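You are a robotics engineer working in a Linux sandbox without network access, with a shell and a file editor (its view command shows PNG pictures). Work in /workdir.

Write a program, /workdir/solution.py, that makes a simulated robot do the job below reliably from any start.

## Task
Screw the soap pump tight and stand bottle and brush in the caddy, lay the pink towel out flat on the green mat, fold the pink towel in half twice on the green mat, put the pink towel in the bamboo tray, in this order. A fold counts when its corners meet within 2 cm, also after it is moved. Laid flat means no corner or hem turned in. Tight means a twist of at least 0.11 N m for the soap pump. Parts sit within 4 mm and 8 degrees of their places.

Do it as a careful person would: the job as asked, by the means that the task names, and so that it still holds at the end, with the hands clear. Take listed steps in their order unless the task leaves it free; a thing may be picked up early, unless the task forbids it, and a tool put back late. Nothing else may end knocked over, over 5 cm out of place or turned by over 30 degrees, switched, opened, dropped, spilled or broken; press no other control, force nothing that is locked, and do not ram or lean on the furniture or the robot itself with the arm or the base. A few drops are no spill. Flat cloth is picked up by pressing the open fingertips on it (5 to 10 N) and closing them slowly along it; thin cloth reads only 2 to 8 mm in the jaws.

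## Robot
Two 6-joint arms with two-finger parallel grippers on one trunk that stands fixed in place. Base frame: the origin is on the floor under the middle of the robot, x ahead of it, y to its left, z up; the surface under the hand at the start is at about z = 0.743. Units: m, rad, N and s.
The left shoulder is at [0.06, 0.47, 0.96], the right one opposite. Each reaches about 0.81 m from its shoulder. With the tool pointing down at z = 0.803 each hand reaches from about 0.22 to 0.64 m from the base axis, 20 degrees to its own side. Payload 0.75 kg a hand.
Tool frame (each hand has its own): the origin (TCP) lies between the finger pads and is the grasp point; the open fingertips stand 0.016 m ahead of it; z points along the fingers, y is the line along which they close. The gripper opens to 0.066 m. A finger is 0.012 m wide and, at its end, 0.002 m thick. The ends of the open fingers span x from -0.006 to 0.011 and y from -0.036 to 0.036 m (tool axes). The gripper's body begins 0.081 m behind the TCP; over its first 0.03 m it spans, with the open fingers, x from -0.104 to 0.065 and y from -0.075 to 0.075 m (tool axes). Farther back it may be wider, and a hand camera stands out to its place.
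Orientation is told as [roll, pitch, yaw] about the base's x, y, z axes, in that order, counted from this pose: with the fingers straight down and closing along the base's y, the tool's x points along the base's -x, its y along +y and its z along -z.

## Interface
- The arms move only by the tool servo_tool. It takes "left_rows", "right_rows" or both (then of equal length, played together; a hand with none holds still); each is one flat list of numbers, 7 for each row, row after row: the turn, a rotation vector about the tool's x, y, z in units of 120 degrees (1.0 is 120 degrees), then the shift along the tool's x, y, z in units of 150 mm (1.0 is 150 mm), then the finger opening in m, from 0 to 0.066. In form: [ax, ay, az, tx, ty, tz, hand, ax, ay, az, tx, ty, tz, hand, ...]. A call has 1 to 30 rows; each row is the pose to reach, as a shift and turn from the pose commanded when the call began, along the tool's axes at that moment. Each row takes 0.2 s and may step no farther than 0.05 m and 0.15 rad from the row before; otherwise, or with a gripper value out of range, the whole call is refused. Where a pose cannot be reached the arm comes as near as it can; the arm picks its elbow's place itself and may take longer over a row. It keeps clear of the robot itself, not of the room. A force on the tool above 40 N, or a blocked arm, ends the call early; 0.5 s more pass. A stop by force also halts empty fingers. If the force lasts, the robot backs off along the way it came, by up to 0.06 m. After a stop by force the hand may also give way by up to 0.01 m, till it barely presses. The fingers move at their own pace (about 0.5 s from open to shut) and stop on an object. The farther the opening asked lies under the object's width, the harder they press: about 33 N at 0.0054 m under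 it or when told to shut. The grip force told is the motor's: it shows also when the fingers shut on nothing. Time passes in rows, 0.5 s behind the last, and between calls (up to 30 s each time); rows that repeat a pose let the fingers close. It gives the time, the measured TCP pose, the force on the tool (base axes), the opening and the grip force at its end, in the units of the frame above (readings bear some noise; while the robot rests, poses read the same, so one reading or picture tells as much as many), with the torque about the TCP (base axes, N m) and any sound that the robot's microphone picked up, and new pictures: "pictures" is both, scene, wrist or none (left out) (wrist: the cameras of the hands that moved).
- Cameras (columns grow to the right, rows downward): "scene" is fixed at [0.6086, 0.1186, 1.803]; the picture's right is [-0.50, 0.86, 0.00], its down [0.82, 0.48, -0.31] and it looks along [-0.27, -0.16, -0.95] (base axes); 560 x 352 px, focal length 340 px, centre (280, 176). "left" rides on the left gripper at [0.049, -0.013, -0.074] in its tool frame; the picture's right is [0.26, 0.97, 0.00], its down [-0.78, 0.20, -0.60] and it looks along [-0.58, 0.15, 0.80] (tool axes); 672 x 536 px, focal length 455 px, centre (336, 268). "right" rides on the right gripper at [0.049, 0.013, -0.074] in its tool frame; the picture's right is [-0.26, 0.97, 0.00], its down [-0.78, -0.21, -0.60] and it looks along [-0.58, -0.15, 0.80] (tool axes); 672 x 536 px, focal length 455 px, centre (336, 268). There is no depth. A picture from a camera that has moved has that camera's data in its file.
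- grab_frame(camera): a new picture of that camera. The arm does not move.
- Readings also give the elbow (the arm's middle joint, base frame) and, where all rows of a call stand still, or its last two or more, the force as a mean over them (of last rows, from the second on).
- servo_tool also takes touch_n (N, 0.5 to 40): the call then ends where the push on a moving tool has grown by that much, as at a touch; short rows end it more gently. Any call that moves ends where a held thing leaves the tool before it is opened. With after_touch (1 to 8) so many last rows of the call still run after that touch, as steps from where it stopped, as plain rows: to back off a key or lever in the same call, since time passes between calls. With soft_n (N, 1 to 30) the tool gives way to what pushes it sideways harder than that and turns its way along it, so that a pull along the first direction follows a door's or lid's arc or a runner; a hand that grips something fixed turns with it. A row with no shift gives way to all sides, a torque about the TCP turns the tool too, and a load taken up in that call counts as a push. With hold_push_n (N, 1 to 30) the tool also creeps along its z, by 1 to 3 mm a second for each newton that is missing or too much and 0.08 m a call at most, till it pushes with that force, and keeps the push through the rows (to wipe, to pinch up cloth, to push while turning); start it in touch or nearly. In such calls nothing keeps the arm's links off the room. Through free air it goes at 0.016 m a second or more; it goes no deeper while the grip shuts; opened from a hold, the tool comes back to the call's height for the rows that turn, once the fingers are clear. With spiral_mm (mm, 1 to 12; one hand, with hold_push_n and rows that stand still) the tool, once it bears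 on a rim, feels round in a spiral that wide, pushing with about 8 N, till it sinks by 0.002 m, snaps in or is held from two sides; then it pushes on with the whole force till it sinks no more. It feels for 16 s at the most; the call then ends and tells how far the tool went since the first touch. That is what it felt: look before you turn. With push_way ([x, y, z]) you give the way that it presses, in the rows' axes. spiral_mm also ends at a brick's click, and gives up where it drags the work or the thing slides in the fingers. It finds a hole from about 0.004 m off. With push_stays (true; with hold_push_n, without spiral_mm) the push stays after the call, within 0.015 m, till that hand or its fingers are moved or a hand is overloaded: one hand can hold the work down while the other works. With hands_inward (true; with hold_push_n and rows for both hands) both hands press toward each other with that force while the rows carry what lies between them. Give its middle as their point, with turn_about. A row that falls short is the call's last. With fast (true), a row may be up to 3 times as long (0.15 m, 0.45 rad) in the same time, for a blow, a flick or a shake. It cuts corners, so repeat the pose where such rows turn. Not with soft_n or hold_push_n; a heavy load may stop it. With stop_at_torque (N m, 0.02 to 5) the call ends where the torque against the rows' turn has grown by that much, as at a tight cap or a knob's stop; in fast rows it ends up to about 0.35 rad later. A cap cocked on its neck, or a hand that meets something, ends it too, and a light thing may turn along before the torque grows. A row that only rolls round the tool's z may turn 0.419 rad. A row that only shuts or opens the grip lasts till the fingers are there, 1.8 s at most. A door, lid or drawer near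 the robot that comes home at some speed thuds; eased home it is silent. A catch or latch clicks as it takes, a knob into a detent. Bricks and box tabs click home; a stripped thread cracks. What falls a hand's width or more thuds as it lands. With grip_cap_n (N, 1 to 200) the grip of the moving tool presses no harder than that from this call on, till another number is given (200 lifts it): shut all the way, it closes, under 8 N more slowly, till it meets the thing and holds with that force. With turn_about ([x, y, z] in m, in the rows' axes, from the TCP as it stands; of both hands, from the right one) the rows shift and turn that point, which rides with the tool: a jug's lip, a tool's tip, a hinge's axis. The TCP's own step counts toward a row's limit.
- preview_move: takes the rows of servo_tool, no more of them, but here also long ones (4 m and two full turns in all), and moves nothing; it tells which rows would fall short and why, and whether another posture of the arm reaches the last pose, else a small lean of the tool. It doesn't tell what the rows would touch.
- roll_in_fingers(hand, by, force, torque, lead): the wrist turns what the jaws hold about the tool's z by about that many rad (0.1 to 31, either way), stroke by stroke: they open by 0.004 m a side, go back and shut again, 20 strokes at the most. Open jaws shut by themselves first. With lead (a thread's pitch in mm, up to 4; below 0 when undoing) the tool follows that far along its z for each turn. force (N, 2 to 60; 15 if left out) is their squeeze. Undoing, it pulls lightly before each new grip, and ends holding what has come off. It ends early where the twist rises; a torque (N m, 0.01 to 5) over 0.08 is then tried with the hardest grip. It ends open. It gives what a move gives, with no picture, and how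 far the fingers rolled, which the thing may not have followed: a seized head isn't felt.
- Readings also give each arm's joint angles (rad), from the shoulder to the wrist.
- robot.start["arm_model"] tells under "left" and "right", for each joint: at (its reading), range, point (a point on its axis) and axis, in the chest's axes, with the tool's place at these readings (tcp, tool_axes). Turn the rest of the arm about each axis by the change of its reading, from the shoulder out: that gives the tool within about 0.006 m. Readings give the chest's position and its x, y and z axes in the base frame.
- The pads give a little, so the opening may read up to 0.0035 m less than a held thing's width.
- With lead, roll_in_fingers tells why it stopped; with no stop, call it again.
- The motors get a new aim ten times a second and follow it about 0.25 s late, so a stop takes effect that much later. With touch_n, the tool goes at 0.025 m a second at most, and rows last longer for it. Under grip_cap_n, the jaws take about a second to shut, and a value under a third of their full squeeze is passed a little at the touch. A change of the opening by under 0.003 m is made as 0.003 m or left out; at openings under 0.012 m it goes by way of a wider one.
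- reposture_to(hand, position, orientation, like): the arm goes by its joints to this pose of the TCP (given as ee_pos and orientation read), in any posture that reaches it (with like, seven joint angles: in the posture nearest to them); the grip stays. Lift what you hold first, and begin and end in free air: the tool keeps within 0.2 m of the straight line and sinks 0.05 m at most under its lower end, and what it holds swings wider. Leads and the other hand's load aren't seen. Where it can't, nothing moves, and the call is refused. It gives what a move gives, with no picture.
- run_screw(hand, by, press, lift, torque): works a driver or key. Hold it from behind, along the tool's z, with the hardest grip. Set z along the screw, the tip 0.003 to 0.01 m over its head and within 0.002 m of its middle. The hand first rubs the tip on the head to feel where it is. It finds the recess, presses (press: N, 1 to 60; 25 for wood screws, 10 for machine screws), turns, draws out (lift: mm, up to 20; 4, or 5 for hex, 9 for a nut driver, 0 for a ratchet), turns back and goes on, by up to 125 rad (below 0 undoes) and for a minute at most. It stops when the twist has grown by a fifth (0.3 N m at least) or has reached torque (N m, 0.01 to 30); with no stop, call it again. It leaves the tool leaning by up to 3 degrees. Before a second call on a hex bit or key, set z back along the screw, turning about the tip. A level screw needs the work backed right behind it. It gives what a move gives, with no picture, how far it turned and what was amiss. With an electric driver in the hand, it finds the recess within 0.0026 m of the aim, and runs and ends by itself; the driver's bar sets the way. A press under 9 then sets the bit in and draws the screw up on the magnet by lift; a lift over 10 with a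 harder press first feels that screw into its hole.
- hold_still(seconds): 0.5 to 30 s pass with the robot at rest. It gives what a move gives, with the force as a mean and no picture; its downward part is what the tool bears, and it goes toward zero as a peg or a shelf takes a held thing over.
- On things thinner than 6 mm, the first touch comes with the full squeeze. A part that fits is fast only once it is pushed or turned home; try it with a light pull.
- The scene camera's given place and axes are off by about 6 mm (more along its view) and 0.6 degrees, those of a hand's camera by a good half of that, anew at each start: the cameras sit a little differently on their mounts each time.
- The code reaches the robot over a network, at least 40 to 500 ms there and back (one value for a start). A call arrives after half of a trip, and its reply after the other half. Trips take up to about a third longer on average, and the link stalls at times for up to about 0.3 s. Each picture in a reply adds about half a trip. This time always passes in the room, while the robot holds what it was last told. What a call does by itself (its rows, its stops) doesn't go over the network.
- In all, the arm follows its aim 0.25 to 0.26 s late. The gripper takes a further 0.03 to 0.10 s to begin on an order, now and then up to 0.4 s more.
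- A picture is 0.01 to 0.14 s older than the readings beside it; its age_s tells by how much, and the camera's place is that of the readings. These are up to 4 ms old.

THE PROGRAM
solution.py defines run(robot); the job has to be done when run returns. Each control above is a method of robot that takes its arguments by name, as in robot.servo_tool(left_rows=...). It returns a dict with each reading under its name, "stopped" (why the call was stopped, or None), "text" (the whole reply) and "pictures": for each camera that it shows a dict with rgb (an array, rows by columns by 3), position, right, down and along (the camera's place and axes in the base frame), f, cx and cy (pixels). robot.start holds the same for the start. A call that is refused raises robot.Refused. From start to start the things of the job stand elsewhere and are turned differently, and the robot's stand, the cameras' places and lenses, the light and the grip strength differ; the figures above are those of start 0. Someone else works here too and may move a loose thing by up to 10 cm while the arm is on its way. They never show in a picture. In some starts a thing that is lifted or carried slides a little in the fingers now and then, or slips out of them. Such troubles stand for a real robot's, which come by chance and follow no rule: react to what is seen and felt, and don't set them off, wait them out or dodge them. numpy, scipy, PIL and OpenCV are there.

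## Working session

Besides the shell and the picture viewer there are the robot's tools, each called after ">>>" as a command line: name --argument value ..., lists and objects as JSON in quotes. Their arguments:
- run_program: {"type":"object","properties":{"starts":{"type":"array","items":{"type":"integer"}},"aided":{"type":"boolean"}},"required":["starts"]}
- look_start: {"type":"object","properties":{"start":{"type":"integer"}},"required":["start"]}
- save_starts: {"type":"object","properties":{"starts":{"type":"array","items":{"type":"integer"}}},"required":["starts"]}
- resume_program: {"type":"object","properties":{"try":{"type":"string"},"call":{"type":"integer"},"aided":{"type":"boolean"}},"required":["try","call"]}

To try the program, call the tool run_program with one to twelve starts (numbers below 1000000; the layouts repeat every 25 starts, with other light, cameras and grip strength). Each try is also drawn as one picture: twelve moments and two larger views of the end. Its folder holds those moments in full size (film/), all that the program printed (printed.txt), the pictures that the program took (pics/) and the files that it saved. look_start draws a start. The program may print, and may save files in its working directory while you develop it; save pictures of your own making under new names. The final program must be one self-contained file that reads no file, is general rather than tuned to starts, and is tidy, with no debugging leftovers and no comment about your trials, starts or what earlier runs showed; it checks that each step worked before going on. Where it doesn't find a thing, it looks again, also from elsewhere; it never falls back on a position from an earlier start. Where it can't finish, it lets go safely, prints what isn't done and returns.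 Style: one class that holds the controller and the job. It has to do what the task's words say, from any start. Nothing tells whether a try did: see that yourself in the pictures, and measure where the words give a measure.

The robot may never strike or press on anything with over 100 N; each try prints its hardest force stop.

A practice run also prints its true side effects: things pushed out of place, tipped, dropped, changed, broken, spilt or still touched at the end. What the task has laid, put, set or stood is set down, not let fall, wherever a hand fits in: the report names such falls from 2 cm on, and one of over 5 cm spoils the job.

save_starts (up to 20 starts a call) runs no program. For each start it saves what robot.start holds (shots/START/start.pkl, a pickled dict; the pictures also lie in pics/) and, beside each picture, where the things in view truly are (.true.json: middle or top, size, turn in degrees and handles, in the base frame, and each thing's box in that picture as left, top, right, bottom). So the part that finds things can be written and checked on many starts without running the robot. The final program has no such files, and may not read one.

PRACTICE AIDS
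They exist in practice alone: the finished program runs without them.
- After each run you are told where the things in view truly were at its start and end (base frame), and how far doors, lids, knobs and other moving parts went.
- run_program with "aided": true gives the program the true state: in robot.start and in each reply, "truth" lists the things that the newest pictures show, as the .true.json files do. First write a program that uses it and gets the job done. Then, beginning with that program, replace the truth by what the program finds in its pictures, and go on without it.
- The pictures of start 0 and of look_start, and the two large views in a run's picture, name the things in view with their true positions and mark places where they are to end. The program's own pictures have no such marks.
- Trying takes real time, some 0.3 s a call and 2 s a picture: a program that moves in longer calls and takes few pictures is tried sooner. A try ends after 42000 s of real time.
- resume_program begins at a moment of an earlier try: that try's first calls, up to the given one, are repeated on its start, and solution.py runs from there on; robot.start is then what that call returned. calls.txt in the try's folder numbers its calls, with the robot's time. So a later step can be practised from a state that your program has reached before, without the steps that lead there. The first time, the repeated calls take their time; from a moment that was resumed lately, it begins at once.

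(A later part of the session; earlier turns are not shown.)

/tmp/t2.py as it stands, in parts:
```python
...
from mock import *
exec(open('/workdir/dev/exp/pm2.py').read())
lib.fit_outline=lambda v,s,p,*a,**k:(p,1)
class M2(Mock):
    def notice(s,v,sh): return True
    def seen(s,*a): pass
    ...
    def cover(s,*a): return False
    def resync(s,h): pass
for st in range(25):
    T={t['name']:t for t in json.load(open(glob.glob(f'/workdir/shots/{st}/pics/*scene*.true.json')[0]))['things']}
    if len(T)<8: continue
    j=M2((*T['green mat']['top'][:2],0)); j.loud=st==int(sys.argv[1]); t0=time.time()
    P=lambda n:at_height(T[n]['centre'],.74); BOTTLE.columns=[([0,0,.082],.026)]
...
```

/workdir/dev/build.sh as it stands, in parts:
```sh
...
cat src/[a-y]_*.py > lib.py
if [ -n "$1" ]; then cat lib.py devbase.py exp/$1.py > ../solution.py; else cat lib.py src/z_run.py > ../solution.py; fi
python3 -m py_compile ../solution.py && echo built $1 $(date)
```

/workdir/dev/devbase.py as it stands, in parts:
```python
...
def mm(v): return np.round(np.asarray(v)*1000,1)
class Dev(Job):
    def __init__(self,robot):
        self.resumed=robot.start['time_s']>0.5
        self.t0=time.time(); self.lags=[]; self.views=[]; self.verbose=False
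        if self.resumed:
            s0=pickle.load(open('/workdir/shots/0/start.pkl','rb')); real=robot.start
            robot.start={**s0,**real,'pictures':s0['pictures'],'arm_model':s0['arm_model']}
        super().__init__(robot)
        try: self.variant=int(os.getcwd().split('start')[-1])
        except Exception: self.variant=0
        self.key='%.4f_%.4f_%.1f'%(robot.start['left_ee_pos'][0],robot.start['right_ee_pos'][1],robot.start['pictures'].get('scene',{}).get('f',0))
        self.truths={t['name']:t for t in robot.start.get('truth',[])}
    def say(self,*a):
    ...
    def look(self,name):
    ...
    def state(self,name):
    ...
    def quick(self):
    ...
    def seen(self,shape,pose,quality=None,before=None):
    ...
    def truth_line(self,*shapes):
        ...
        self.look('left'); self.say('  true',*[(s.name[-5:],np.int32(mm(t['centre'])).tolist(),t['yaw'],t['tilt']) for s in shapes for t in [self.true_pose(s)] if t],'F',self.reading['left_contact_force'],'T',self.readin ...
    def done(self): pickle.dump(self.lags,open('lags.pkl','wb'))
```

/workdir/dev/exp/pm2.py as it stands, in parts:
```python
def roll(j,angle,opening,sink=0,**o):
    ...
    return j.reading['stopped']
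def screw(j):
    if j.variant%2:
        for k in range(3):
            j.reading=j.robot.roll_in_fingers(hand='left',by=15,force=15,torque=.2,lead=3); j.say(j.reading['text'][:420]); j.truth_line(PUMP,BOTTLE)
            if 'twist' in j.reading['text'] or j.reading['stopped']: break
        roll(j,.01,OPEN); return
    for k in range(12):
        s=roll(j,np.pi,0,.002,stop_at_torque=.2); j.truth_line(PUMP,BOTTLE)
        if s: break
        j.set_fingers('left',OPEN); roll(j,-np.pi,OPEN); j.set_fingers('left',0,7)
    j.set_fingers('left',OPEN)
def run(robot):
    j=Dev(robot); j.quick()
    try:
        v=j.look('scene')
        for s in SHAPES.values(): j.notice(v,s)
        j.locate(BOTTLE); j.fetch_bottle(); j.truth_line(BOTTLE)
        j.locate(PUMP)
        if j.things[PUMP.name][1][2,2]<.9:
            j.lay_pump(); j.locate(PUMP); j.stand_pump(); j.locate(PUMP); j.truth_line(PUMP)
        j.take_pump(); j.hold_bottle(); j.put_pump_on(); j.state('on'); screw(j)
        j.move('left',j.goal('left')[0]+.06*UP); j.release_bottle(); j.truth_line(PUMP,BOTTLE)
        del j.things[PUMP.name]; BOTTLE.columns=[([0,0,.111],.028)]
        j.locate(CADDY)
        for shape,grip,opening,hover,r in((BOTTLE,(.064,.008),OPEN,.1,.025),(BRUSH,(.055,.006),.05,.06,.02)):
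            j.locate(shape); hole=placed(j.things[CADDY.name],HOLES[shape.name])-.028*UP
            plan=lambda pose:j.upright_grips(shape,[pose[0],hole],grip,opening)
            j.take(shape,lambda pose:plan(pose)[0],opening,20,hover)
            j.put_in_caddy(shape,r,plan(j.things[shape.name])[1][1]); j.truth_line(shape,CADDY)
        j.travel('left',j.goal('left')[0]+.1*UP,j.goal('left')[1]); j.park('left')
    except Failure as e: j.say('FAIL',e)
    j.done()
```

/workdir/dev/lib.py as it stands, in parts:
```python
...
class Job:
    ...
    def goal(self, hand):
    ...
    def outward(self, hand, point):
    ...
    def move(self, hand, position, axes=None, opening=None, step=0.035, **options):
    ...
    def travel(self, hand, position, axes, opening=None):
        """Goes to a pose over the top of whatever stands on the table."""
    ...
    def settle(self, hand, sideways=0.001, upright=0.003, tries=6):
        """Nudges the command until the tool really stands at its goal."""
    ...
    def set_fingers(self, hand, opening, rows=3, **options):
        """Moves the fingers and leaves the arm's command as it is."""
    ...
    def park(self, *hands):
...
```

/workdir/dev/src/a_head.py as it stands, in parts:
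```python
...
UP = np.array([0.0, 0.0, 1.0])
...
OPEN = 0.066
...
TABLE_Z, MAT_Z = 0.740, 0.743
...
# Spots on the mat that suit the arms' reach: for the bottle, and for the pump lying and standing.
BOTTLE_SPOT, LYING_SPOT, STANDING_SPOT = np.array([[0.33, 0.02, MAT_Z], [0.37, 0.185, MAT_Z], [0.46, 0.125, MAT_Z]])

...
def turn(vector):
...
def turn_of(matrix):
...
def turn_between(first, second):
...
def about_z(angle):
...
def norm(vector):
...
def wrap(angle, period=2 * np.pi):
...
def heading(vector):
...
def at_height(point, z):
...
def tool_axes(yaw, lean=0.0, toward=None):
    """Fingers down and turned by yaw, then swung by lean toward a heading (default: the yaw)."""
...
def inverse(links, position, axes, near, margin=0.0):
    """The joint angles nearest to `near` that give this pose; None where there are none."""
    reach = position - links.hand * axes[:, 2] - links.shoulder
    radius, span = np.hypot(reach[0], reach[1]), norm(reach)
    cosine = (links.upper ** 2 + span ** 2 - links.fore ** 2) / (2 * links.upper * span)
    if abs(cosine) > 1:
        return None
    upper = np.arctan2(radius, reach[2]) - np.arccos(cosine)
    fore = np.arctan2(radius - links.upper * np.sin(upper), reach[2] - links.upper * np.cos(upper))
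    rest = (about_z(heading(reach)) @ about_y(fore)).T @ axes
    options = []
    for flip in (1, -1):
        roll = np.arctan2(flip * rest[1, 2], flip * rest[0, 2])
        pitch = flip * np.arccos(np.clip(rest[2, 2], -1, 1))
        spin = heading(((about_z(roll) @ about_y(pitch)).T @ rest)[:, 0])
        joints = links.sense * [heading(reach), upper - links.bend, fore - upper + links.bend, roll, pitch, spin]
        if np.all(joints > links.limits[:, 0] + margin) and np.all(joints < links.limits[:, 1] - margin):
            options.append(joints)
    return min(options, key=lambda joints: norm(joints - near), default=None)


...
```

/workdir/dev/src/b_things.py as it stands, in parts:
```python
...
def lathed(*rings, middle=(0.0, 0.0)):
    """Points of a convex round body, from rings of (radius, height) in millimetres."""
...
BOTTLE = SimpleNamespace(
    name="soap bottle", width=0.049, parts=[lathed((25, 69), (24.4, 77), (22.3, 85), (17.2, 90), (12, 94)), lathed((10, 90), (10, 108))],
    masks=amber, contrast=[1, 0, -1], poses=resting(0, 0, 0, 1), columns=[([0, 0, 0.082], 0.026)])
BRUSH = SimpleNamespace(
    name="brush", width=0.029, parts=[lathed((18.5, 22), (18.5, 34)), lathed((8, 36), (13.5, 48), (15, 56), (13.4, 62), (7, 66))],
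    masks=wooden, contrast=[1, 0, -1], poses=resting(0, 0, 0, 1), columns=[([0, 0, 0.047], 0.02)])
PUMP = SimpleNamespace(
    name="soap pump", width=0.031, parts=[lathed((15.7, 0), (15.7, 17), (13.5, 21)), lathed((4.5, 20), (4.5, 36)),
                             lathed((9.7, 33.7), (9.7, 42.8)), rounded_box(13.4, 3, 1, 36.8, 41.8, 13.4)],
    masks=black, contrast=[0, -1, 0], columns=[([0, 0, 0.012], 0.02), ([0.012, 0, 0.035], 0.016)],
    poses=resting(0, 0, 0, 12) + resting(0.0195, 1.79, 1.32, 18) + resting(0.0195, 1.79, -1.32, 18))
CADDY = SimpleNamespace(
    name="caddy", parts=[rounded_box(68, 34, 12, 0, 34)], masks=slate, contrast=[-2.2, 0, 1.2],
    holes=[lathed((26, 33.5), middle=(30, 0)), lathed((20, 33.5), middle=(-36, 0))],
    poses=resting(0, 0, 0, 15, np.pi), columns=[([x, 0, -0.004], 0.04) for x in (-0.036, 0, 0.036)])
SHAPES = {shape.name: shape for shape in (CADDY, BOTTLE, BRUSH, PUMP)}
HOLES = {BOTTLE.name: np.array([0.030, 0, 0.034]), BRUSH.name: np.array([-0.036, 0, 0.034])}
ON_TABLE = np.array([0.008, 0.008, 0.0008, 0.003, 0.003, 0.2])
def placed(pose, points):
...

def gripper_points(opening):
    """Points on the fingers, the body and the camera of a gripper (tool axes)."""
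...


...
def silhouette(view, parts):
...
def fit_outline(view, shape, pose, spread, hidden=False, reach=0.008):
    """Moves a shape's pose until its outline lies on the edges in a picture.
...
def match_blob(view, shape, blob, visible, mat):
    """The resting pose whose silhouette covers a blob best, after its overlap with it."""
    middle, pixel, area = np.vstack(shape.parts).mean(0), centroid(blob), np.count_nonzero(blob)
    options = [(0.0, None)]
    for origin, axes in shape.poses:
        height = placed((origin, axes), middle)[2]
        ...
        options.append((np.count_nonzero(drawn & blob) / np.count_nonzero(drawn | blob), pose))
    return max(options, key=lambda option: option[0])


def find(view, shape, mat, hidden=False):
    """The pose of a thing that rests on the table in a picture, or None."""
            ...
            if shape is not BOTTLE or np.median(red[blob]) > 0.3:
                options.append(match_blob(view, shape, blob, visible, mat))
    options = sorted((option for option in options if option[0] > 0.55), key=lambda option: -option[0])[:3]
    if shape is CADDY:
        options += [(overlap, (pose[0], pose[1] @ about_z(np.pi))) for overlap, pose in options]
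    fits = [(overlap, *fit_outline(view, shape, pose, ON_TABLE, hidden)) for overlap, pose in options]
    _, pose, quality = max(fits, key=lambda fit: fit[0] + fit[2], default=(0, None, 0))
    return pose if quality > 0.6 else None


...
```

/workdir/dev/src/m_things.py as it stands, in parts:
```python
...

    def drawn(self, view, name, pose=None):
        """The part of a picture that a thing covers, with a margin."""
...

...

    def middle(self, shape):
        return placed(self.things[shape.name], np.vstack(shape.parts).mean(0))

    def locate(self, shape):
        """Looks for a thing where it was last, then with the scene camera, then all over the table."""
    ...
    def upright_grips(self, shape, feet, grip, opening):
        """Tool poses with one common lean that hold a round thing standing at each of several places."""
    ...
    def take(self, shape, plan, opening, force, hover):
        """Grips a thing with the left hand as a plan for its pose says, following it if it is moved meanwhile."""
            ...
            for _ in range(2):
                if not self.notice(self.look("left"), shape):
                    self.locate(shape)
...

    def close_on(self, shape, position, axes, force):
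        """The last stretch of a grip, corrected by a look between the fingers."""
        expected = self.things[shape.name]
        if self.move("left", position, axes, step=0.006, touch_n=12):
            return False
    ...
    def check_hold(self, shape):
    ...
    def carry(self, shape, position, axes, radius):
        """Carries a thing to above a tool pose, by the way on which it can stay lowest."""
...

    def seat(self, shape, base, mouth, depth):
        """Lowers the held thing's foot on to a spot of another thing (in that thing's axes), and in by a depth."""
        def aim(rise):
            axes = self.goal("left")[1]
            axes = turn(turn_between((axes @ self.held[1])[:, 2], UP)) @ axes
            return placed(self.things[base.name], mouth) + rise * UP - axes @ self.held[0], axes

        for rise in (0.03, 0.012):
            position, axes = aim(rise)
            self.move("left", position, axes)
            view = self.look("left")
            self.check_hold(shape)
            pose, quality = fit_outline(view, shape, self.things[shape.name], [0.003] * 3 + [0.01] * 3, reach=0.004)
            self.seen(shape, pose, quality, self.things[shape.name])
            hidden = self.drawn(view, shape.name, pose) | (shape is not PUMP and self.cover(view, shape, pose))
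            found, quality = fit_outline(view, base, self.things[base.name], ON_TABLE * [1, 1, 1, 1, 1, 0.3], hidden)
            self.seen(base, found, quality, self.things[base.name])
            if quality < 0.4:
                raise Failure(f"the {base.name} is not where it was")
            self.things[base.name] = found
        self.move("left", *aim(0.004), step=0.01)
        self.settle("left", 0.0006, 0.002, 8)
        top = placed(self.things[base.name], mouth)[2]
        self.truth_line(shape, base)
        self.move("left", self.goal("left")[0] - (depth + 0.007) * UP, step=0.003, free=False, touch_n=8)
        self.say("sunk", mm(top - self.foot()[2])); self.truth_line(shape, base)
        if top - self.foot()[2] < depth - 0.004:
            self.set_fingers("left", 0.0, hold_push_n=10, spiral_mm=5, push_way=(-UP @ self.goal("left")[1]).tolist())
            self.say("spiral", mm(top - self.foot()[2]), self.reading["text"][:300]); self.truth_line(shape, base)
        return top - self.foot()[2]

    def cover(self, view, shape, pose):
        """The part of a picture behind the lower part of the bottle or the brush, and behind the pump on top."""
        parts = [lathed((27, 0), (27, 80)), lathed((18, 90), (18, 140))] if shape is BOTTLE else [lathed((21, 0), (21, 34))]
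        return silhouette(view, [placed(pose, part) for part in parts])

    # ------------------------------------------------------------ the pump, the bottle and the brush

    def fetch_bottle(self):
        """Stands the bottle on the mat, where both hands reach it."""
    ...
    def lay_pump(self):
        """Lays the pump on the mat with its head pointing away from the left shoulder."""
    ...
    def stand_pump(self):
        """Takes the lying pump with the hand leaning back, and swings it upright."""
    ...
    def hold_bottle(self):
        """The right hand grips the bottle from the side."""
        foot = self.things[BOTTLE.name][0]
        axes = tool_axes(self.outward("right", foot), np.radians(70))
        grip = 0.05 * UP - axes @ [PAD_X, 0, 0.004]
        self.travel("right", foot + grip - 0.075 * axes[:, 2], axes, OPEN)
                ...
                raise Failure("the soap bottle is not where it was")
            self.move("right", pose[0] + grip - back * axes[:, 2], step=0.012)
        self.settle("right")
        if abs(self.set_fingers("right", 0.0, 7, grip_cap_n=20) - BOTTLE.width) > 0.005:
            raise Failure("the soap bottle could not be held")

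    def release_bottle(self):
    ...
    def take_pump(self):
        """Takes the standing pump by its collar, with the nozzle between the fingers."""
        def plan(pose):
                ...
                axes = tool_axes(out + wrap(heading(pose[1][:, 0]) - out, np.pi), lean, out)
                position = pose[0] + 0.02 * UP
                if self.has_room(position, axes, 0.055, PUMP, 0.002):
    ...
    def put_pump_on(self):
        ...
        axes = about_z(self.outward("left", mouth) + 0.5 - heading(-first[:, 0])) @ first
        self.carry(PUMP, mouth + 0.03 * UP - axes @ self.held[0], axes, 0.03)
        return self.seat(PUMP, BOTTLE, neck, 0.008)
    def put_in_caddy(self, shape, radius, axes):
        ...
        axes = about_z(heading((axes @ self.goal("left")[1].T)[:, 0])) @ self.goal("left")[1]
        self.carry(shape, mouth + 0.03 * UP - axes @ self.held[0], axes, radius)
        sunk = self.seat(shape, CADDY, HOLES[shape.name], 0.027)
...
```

View /workdir/dev/m1.png

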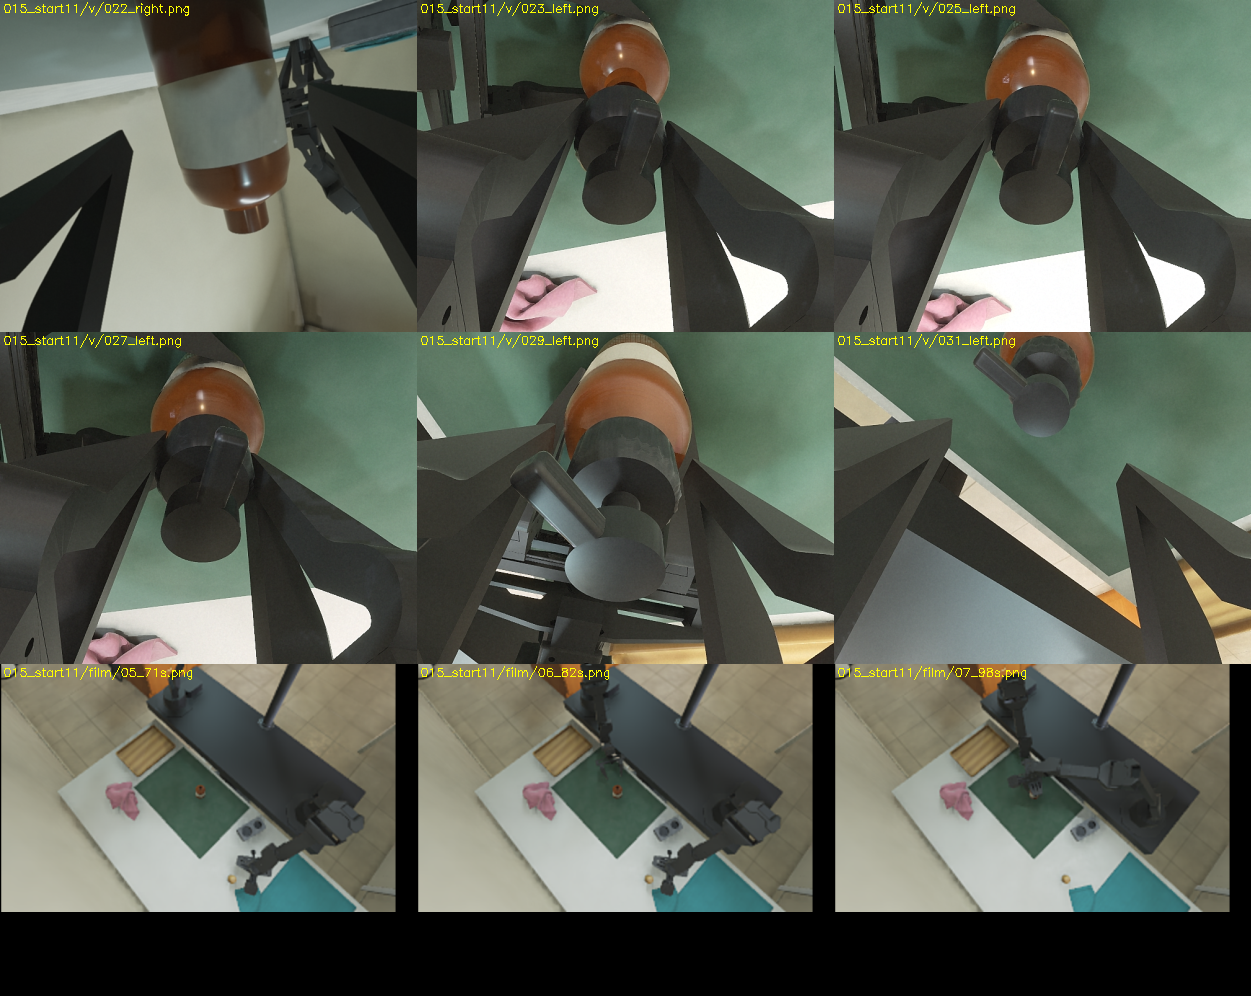

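```bash
cd /workdir/dev; python3 - <<'E'
def sub(f,*pairs):
    s=open(f).read()
    for a,b in pairs:
        assert a in s,(f,a)
        s=s.replace(a,b)
    open(f,'w').write(s)
open('ed.py','w').write('''def sub(f,*pairs):
    s=open(f).read()
    for a,b in pairs:
        assert a in s,(f,a)
        s=s.replace(a,b)
    open(f,'w').write(s)
def between(f,a,b,new):
    s=open(f).read(); i=s.index(a); k=s.index(b,i+1) if b else len(s)
    open(f,'w').write(s[:i]+new+s[k:])
''')
from ed import *
sub('src/a_head.py',("[[0.33, 0.02, MAT_Z], [0.37, 0.185, MAT_Z], [0.46, 0.125, MAT_Z]]","[[0.32, 0.0, MAT_Z], [0.33, 0.195, MAT_Z], [0.45, 0.11, MAT_Z]]"))
sub('src/b_things.py',
 ('''    """The resting pose whose silhouette covers a blob best, after its overlap with it."""''','''    """The resting poses that put a thing's silhouette on a blob, each after its overlap with it."""'''),
 ("    options = [(0.0, None)]\n","    options = []\n"),
 ("    return max(options, key=lambda option: option[0])\n","    return options\n"),
 ("options.append(match_blob(view, shape, blob, visible, mat))","options += match_blob(view, shape, blob, visible, mat)"),
 ("    options = sorted((option for option in options if option[0] > 0.55), key=lambda option: -option[0])[:3]\n",
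  '''    ranked, options = sorted(options, key=lambda option: -option[0]), []
    for overlap, pose in ranked:
        if overlap > 0.55 and len(options) < 4 and not any(alike(pose, other, 0.004, 0.4) for _, other in options):
            options.append((overlap, pose))
'''),
 ("key=lambda fit: fit[0] + fit[2]","key=lambda fit: fit[0] + 2 * fit[2]"),
 ("def gripper_points","""def alike(first, second, distance, angle):
    return norm(first[0] - second[0]) < distance and norm(turn_of(first[1].T @ second[1])) < angle


def gripper_points"""),
 ("masks=amber, contrast","bulk=[lathed((26, 0), (26, 85), (12, 108))],\n    masks=amber, contrast"),
 ("masks=wooden, contrast","bulk=[lathed((20, 0), (20, 34))],\n    masks=wooden, contrast"),
)
between('src/m_things.py','    def drawn(','    def middle(','''    def drawn(self, view, *names):
        """The part of a picture that these things cover, with a margin."""
        parts = [placed(self.things[name], part) for name in names if name in self.things
                 for part in SHAPES[name].parts + getattr(SHAPES[name], "bulk", [])]
        return cv2.dilate(silhouette(view, parts).view(np.uint8), np.ones((7, 7), np.uint8)) > 0

    def notice(self, view, shape, track=False):
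        """Notes where a thing rests, if a picture shows it. Tracking, its last pose is tried first."""
        pose, quality = fit_outline(view, shape, self.things[shape.name], ON_TABLE) if track else (None, 0)
        if quality < 0.8:
            pose = find(view, shape, self.mat, shape is PUMP and self.drawn(view, CADDY.name))
        if pose is not None:
            self.things[shape.name] = pose
        self.seen(shape, pose, quality)
        return pose is not None

''')
sub('src/m_things.py',
 ('if not self.notice(self.look("left"), shape):','if not self.notice(self.look("left"), shape, track=True):'),
 ('step=0.006, touch_n=12)','step=0.012)'),
 ('''        axes = tool_axes(self.outward("right", foot), np.radians(70))
        grip = 0.05 * UP''','''        axes = tool_axes(self.outward("right", foot) + 0.2, np.radians(80))
        grip = 0.056 * UP'''),
 ('''        self.settle("right")
''','''        self.settle("right")
        self.say("right at", mm(self.pose("right")[0] - self.goal("right")[0]), self.reading["right_contact_force"])
'''),
 ("position = pose[0] + 0.02 * UP","position = pose[0] + 0.0215 * UP"),
)
between('src/m_things.py','    def seat(','    # ------------------------------------------------------------ the pump, the','''    def seat(self, shape, base, mouth, depth):
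        """Lowers the held thing's foot on to a spot of another thing (in that thing's axes), and in by a depth."""
        def aim(rise):
            axes = self.goal("left")[1]
            axes = turn(turn_between((axes @ self.held[1])[:, 2], UP)) @ axes
            return placed(self.things[base.name], mouth) + rise * UP - axes @ self.held[0], axes

        for rise, back in ((0.03, 0.025), (0.012, 0.0)):
            position, axes = aim(rise)
            self.move("left", position + back * axes[:, 0], axes)
            view = self.look("left")
            self.check_hold(shape)
            pose, quality = fit_outline(view, shape, self.things[shape.name], [0.003] * 3 + [0.01] * 3, reach=0.004)
            self.seen(shape, pose, quality, self.things[shape.name])
            hidden = self.drawn(view, *(name for name in (PUMP.name, BOTTLE.name, BRUSH.name) if name != base.name))
            found, quality = fit_outline(view, base, self.things[base.name], ON_TABLE * [1, 1, 1, 1, 1, 0.1], hidden)
            self.seen(base, found, quality, self.things[base.name])
            if quality > 0.4:
                self.things[base.name] = found
        self.move("left", *aim(0.004), step=0.01)
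        self.settle("left", 0.0006, 0.002, 8)
        top = placed(self.things[base.name], mouth)[2]
        self.say("settled", mm(self.pose("left")[0] - self.goal("left")[0])); self.truth_line(shape, base)
        end = self.goal("left")[0] - (depth + 0.008) * UP
        for _ in range(2):
            if self.move("left", end, step=0.003, free=False, touch_n=8) is None:
                break
        self.say("sunk", mm(top - self.foot()[2])); self.truth_line(shape, base)
        if top - self.foot()[2] < 0.004:
            self.set_fingers("left", 0.0, hold_push_n=10, spiral_mm=4, push_way=(-UP @ self.goal("left")[1]).tolist())
            self.say("spiral", mm(top - self.foot()[2]), self.tail()); self.truth_line(shape, base)
            if top - self.foot()[2] < depth - 0.003:
                self.move("left", at_height(self.goal("left")[0], end[2]), step=0.003, free=False, touch_n=10)
        return top - self.foot()[2]

''')
sub('src/m_things.py',('self.carry(shape, mouth + 0.03 * UP - axes @ self.held[0], axes, radius)','self.carry(shape, mouth + 0.03 * UP + 0.025 * axes[:, 0] - axes @ self.held[0], axes, radius)'),
 ('self.carry(PUMP, mouth + 0.03 * UP - axes','self.carry(PUMP, mouth + 0.03 * UP + 0.025 * axes[:, 0] - axes'))
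sub('devbase.py',("    def done(self)","""    def tail(self):
        return ' | '.join(l for l in self.reading['text'].split('\\n') if not l.startswith(('left_','right_','chest','time_s','truth')))[:500]
    def done(self)"""))
between('exp/pm2.py','def screw',None,'''def screw(j):
    if j.variant%2:
        for k in range(3):
            j.reading=j.robot.roll_in_fingers(hand='left',by=12,force=15,torque=.2,lead=3); j.say('RIF',j.tail()); j.truth_line(PUMP,BOTTLE)
            if 'twist' in j.tail() or j.reading['stopped']: break
        roll(j,.01,OPEN); return
    for k in range(10):
        s=roll(j,np.pi,0,.002,stop_at_torque=.2); j.truth_line(PUMP,BOTTLE)
        if s: j.say(j.tail()); break
        j.set_fingers('left',OPEN); roll(j,-np.pi,OPEN); j.set_fingers('left',0,7)
    j.set_fingers('left',OPEN)
def run(robot):
    j=Dev(robot); j.quick()
    try:
        v=j.look('scene')
        for s in SHAPES.values(): j.notice(v,s)
        j.locate(CADDY); j.locate(BOTTLE); j.fetch_bottle(); j.truth_line(BOTTLE)
        j.locate(PUMP)
        if j.things[PUMP.name][1][2,2]<.9:
            j.lay_pump(); j.locate(PUMP); j.stand_pump(); j.locate(PUMP); j.truth_line(PUMP)
        j.take_pump(); j.hold_bottle(); j.put_pump_on(); j.state('on'); screw(j)
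        j.move('left',j.goal('left')[0]+.06*UP); j.resync('left'); j.release_bottle(); j.truth_line(PUMP,BOTTLE)
        foot=j.things[BOTTLE.name][0]; R=tool_axes(j.outward('left',foot)); j.travel('left',foot+.18*UP+.015*R[:,0],R,OPEN); v=j.look('left')
        fits=[fit_outline(v,PUMP,(foot+.096*UP,about_z(a)),[.003,.003,.003,.01,.01,.3]) for a in np.arange(0,6.2,.35)]
        pose,q=max(fits,key=lambda f:f[1]); j.seen(PUMP,pose,q); j.things[PUMP.name]=pose
        b,q=fit_outline(v,BOTTLE,j.things[BOTTLE.name],ON_TABLE,j.drawn(v,PUMP.name)); j.seen(BOTTLE,b,q); j.things[BOTTLE.name]=b
        out=j.outward('left',foot); R=tool_axes(out+wrap(heading(pose[1][:,0])-out,np.pi)); j.move('left',pose[0]+.07*UP,R); j.close_on(PUMP,pose[0]+.0215*UP,R,30)
        j.held=(j.held[0]-j.held[1][:,2]*(pose[0]-b[0])[2],j.held[1]); del j.things[PUMP.name]; BOTTLE.columns=[([0,0,.111],.028)]; BOTTLE.width=.031; BOTTLE.bulk=BOTTLE.bulk+[lathed((17,90),(17,140))]
        hole=placed(j.things[CADDY.name],HOLES[BOTTLE.name]); out=j.outward('left',hole)
        j.put_in_caddy(BOTTLE,.025,tool_axes(out+wrap(heading(j.things[CADDY.name][1][:,1])-out,np.pi))); j.truth_line(BOTTLE,CADDY,PUMP)
        for shape,grip,opening,hover,r in((BRUSH,(.055,.006),.05,.06,.02),):
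            j.locate(shape); hole=placed(j.things[CADDY.name],HOLES[shape.name])-.028*UP
            plan=lambda pose:j.upright_grips(shape,[pose[0],hole],grip,opening)
            j.take(shape,lambda pose:plan(pose)[0],opening,20,hover)
            j.put_in_caddy(shape,r,plan(j.things[shape.name])[1][1]); j.truth_line(shape,CADDY)
        j.travel('left',j.goal('left')[0]+.1*UP,j.goal('left')[1]); j.park('left')
    except Failure as e: j.say('FAIL',e)
    j.done()
''')
sub('/tmp/t2.py',("def notice(s,v,sh)","def notice(s,v,sh,track=0)"),("    def resync","    def tail(s): return ''\n    def resync"),("    if len(T)<8: continue\n","    if any(n not in T for n in('soap pump','soap bottle','nail brush','stone caddy')): continue\n"),("t0=time.time()","t0=time.time(); j.reading={'right_contact_force':0}"))
E
./build.sh pm2; python3 /tmp/t2.py -1 2>/dev/null | cut -c1-120 | grep -v ' ok '; cd ..; python3 dev/mont.py dev/m1.png 2 0.6 $(ls runs/015_start36/v/*left.png | tail -2)
```

```text
built pm2 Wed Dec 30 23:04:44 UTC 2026
```

>>> run_program --starts '[0,1,2,9,11,36]' --aided true

```text
start 0: the program ran to its end; ended at 32 s after 20 calls; force stops 0; side effects: none; picture: runs/016_start0/film.png
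truly, at the start (base frame, m): stone caddy middle [0.323, 0.336, 0.757], turned -95.0 degrees; soap bottle middle [0.481, 0.389, 0.794], turned 145.0 degrees; nail brush middle [0.439, 0.316, 0.773], turned -94.0 degrees; soap pump middle [0.336, 0.429, 0.753], turned 58.0 degrees; pink towel middle [0.608, -0.288, 0.766], its own corners [[0.627, -0.371, 0.743], [0.671, -0.278, 0.743], [0.59, -0.146, 0.743], [0.65, -0.344, 0.805]], 20% lying open; green mat top [0.38, -0.005, 0.743], turned -90.0 degrees; towel tray top [0.37, -0.395, 0.746], turned -90.0 degrees; bamboo tray middle [0.37, -0.395, 0.751], turned -90.0 degrees
truly, at the end (base frame, m): stone caddy middle [0.323, 0.336, 0.757], turned -95.0 degrees; soap bottle middle [0.491, 0.401, 0.794], turned 150.0 degrees; nail brush middle [0.439, 0.316, 0.773], turned -94.0 degrees; pink towel middle [0.608, -0.288, 0.766], its own corners [[0.627, -0.371, 0.743], [0.671, -0.278, 0.743], [0.59, -0.146, 0.743], [0.65, -0.344, 0.805]], 20% lying open; green mat top [0.38, -0.005, 0.743], turned -90.0 degrees; towel tray top [0.37, -0.395, 0.746], turned -90.0 degrees; bamboo tray middle [0.37, -0.395, 0.751], turned -90.0 degrees; teal t-shirt middle [0.437, 0.72, 0.742], its own corners (two of the hem, then the upper outer ends) [[0.205, 0.553, 0.742], [0.205, 0.886, 0.742], [0.551, 0.972, 0.743], [0.551, 0.467, 0.743]], the middle of its top edge [0.639, 0.72, 0.742], 100% lying open
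[ 31.8 r 121] FAIL the soap bottle slipped from the fingers

start 1: the program ran to its end; ended at 261 s after 199 calls; force stops 1, the hardest at 43 N; side effects: none; picture: runs/016_start1/film.png
truly, at the start (base frame, m): stone caddy middle [0.296, 0.326, 0.757], turned -91.0 degrees; soap bottle middle [0.643, 0.304, 0.794], turned 84.0 degrees; nail brush middle [0.384, 0.435, 0.773], turned -124.0 degrees; soap pump middle [0.527, 0.312, 0.753], turned -164.0 degrees; pink towel middle [0.669, -0.269, 0.766], its own corners [[0.662, -0.347, 0.743], [0.741, -0.283, 0.743], [0.706, -0.124, 0.743], [0.702, -0.325, 0.813]], 20% lying open; green mat top [0.38, -0.005, 0.743], turned -90.0 degrees; towel tray top [0.37, -0.395, 0.746], turned -90.0 degrees; bamboo tray middle [0.37, -0.395, 0.751], turned -90.0 degrees
truly, at the end (base frame, m): stone caddy middle [0.296, 0.326, 0.757], turned -91.0 degrees; soap bottle middle [0.322, -0.006, 0.797], turned 38.0 degrees; nail brush middle [0.384, 0.435, 0.773], turned -124.0 degrees; soap pump middle [0.424, 0.141, 0.756], turned 31.0 degrees; pink towel middle [0.669, -0.269, 0.766], its own corners [[0.662, -0.347, 0.743], [0.741, -0.283, 0.743], [0.706, -0.124, 0.743], [0.702, -0.325, 0.813]], 20% lying open; green mat top [0.38, -0.005, 0.743], turned -90.0 degrees; towel tray top [0.37, -0.395, 0.746], turned -90.0 degrees; bamboo tray middle [0.37, -0.395, 0.751], turned -90.0 degrees
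[260.4 r1028] FAIL the soap pump could not be picked up

start 2: the program ran to its end; ended at 325 s after 211 calls; force stops 1, the hardest at 46 N; side effects: none; picture: runs/016_start2/film.png
truly, at the start (base frame, m): stone caddy middle [0.318, 0.327, 0.757], turned -92.0 degrees; soap bottle middle [0.471, 0.311, 0.794], turned -99.0 degrees; nail brush middle [0.373, 0.416, 0.773], turned 129.0 degrees; soap pump middle [0.564, 0.314, 0.753], turned -39.0 degrees; pink towel middle [0.623, -0.268, 0.765], its own corners [[0.632, -0.345, 0.743], [0.689, -0.262, 0.743], [0.626, -0.123, 0.743], [0.663, -0.326, 0.806]], 21% lying open; green mat top [0.38, -0.005, 0.743], turned -90.0 degrees; towel tray top [0.37, -0.395, 0.746], turned -90.0 degrees; bamboo tray middle [0.37, -0.395, 0.751], turned -90.0 degrees
truly, at the end (base frame, m): stone caddy middle [0.318, 0.327, 0.757], turned -92.0 degrees; soap bottle middle [0.316, -0.001, 0.797], turned -140.0 degrees; nail brush middle [0.373, 0.416, 0.773], turned 129.0 degrees; soap pump middle [0.421, 0.14, 0.757], turned 26.0 degrees; pink towel middle [0.623, -0.268, 0.765], its own corners [[0.632, -0.345, 0.743], [0.689, -0.262, 0.743], [0.626, -0.123, 0.743], [0.663, -0.326, 0.806]], 21% lying open; green mat top [0.38, -0.005, 0.743], turned -90.0 degrees; towel tray top [0.37, -0.395, 0.746], turned -90.0 degrees; bamboo tray middle [0.37, -0.395, 0.751], turned -90.0 degrees
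[324.5 r1390] FAIL the soap pump could not be picked up

start 9: the program ran to its end; ended at 320 s after 205 calls; force stops 1, the hardest at 40 N; side effects: none; picture: runs/016_start9/film.png
truly, at the start (base frame, m): stone caddy middle [0.294, 0.362, 0.757], turned -110.0 degrees; soap bottle middle [0.428, 0.371, 0.794], turned -100.0 degrees; nail brush middle [0.642, 0.382, 0.773], turned -155.0 degrees; soap pump middle [0.524, 0.304, 0.753], turned 122.0 degrees; pink towel middle [0.593, -0.274, 0.765], its own corners [[0.622, -0.346, 0.743], [0.662, -0.252, 0.743], [0.585, -0.125, 0.743], [0.643, -0.32, 0.799]], 21% lying open; green mat top [0.38, -0.005, 0.743], turned -90.0 degrees; towel tray top [0.37, -0.395, 0.746], turned -90.0 degrees; bamboo tray middle [0.37, -0.395, 0.751], turned -90.0 degrees
truly, at the end (base frame, m): stone caddy middle [0.294, 0.362, 0.757], turned -110.0 degrees; soap bottle middle [0.322, 0.0, 0.797], turned -146.0 degrees; nail brush middle [0.642, 0.382, 0.773], turned -155.0 degrees; soap pump middle [0.426, 0.137, 0.757], turned 29.0 degrees; pink towel middle [0.593, -0.274, 0.765], its own corners [[0.622, -0.346, 0.743], [0.662, -0.252, 0.743], [0.585, -0.125, 0.743], [0.643, -0.32, 0.799]], 21% lying open; green mat top [0.38, -0.005, 0.743], turned -90.0 degrees; towel tray top [0.37, -0.395, 0.746], turned -90.0 degrees; bamboo tray middle [0.37, -0.395, 0.751], turned -90.0 degrees
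[319.6 r1352] FAIL the soap pump could not be picked up

start 11: the program ran to its end; ended at 59 s after 46 calls; force stops 0; side effects: gs pump is still touched; picture: runs/016_start11/film.png
truly, at the start (base frame, m): stone caddy middle [0.281, 0.33, 0.757], turned -104.0 degrees; soap bottle middle [0.437, 0.315, 0.794], turned 53.0 degrees; nail brush middle [0.52, 0.417, 0.773], turned 18.0 degrees; soap pump middle [0.413, 0.43, 0.761], turned -62.0 degrees; pink towel middle [0.642, -0.252, 0.767], its own corners [[0.628, -0.326, 0.743], [0.708, -0.266, 0.743], [0.676, -0.115, 0.743], [0.691, -0.308, 0.796]], 19% lying open; green mat top [0.38, -0.005, 0.743], turned -90.0 degrees; towel tray top [0.37, -0.395, 0.746], turned -90.0 degrees
truly, at the end (base frame, m): stone caddy middle [0.281, 0.33, 0.757], turned -104.0 degrees; soap bottle middle [0.323, -0.001, 0.797], turned 15.0 degrees; nail brush middle [0.52, 0.417, 0.773], turned 18.0 degrees; soap pump middle [0.415, 0.43, 0.762], turned -62.0 degrees; pink towel middle [0.642, -0.252, 0.767], its own corners [[0.628, -0.326, 0.743], [0.708, -0.266, 0.743], [0.676, -0.115, 0.743], [0.691, -0.308, 0.796]], 19% lying open; green mat top [0.38, -0.005, 0.743], turned -90.0 degrees; towel tray top [0.37, -0.395, 0.746], turned -90.0 degrees; teal t-shirt middle [0.436, 0.72, 0.742], its own corners (two of the hem, then the upper outer ends) [[0.205, 0.553, 0.742], [0.205, 0.886, 0.742], [0.551, 0.972, 0.743], [0.551, 0.468, 0.743]], the middle of its top edge [0.639, 0.72, 0.742], 100% lying open; bamboo tray middle [0.37, -0.395, 0.751], turned -90.0 degrees
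[ 58.9 r 258] FAIL the soap bottle is not where it was

start 36: the program ran to its end; ended at 226 s after 153 calls; force stops 0; side effects: none; picture: runs/016_start36/film.png
truly, at the start (base frame, m): stone caddy middle [0.281, 0.33, 0.757], turned -104.0 degrees; soap bottle middle [0.437, 0.315, 0.794], turned 53.0 degrees; nail brush middle [0.52, 0.417, 0.773], turned 18.0 degrees; soap pump middle [0.413, 0.43, 0.761], turned -62.0 degrees; pink towel middle [0.642, -0.253, 0.767], its own corners [[0.628, -0.326, 0.743], [0.708, -0.266, 0.743], [0.676, -0.116, 0.743], [0.691, -0.308, 0.796]], 19% lying open; green mat top [0.38, -0.005, 0.743], turned -90.0 degrees; towel tray top [0.37, -0.395, 0.746], turned -90.0 degrees
truly, at the end (base frame, m): stone caddy middle [0.281, 0.329, 0.757], turned -104.0 degrees; soap bottle middle [0.319, 0.0, 0.797], turned 18.0 degrees; nail brush middle [0.246, 0.338, 0.783], turned 5.0 degrees; soap pump middle [0.375, 0.001, 0.764], turned 130.0 degrees; pink towel middle [0.642, -0.253, 0.767], its own corners [[0.628, -0.326, 0.743], [0.708, -0.266, 0.743], [0.676, -0.116, 0.743], [0.691, -0.308, 0.796]], 19% lying open; green mat top [0.38, -0.005, 0.743], turned -90.0 degrees; towel tray top [0.37, -0.395, 0.746], turned -90.0 degrees; teal t-shirt middle [0.437, 0.72, 0.742], its own corners (two of the hem, then the upper outer ends) [[0.205, 0.553, 0.742], [0.205, 0.886, 0.742], [0.551, 0.972, 0.743], [0.551, 0.467, 0.743]], the middle of its top edge [0.639, 0.72, 0.742], 100% lying open; bamboo tray middle [0.37, -0.395, 0.751], turned -90.0 degrees
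```

```bash
cd /workdir; ls dev dev/src dev/exp runs | head -150
```

```text
dev:
__pycache__
base.py
build.sh
cal
cal_poses.pkl
calib.py
design.py
devbase.py
ed.py
exp
fing.py
gen_cal.py
kin.py
lib.py
m1.png
m2.png
mock.py
mont.py
pk.py
src
t1.py
t2.py
t3.py
t4.py
t5.py

dev/exp:
cal.py
pin.py
pm1.py
pm2.py
tw1.py
tw2.py
tw3.py

dev/src:
a_head.py
b_things.py
c_cloth.py
j_motion.py
m_things.py
p_towel.py

runs:
002_start1
004_start0
005_start0
005_start1
006_start0
006_start1
007_start0
007_start1
008_start0
008_start1
008_start2
008_start3
008_start4
008_start5
009_start0
009_start1
009_start5
010_start0
010_start1
010_start2
010_start3
010_start4
010_start5
011_start0
012_start0
013_start0
013_start1
013_start10
013_start11
013_start2
013_start3
013_start4
013_start5
013_start6
013_start7
013_start8
013_start9
014_start11
014_start2
014_start5
014_start9
015_start0
015_start1
015_start11
015_start2
015_start36
015_start9
016_start0
016_start1
016_start11
016_start2
016_start36
016_start9
```

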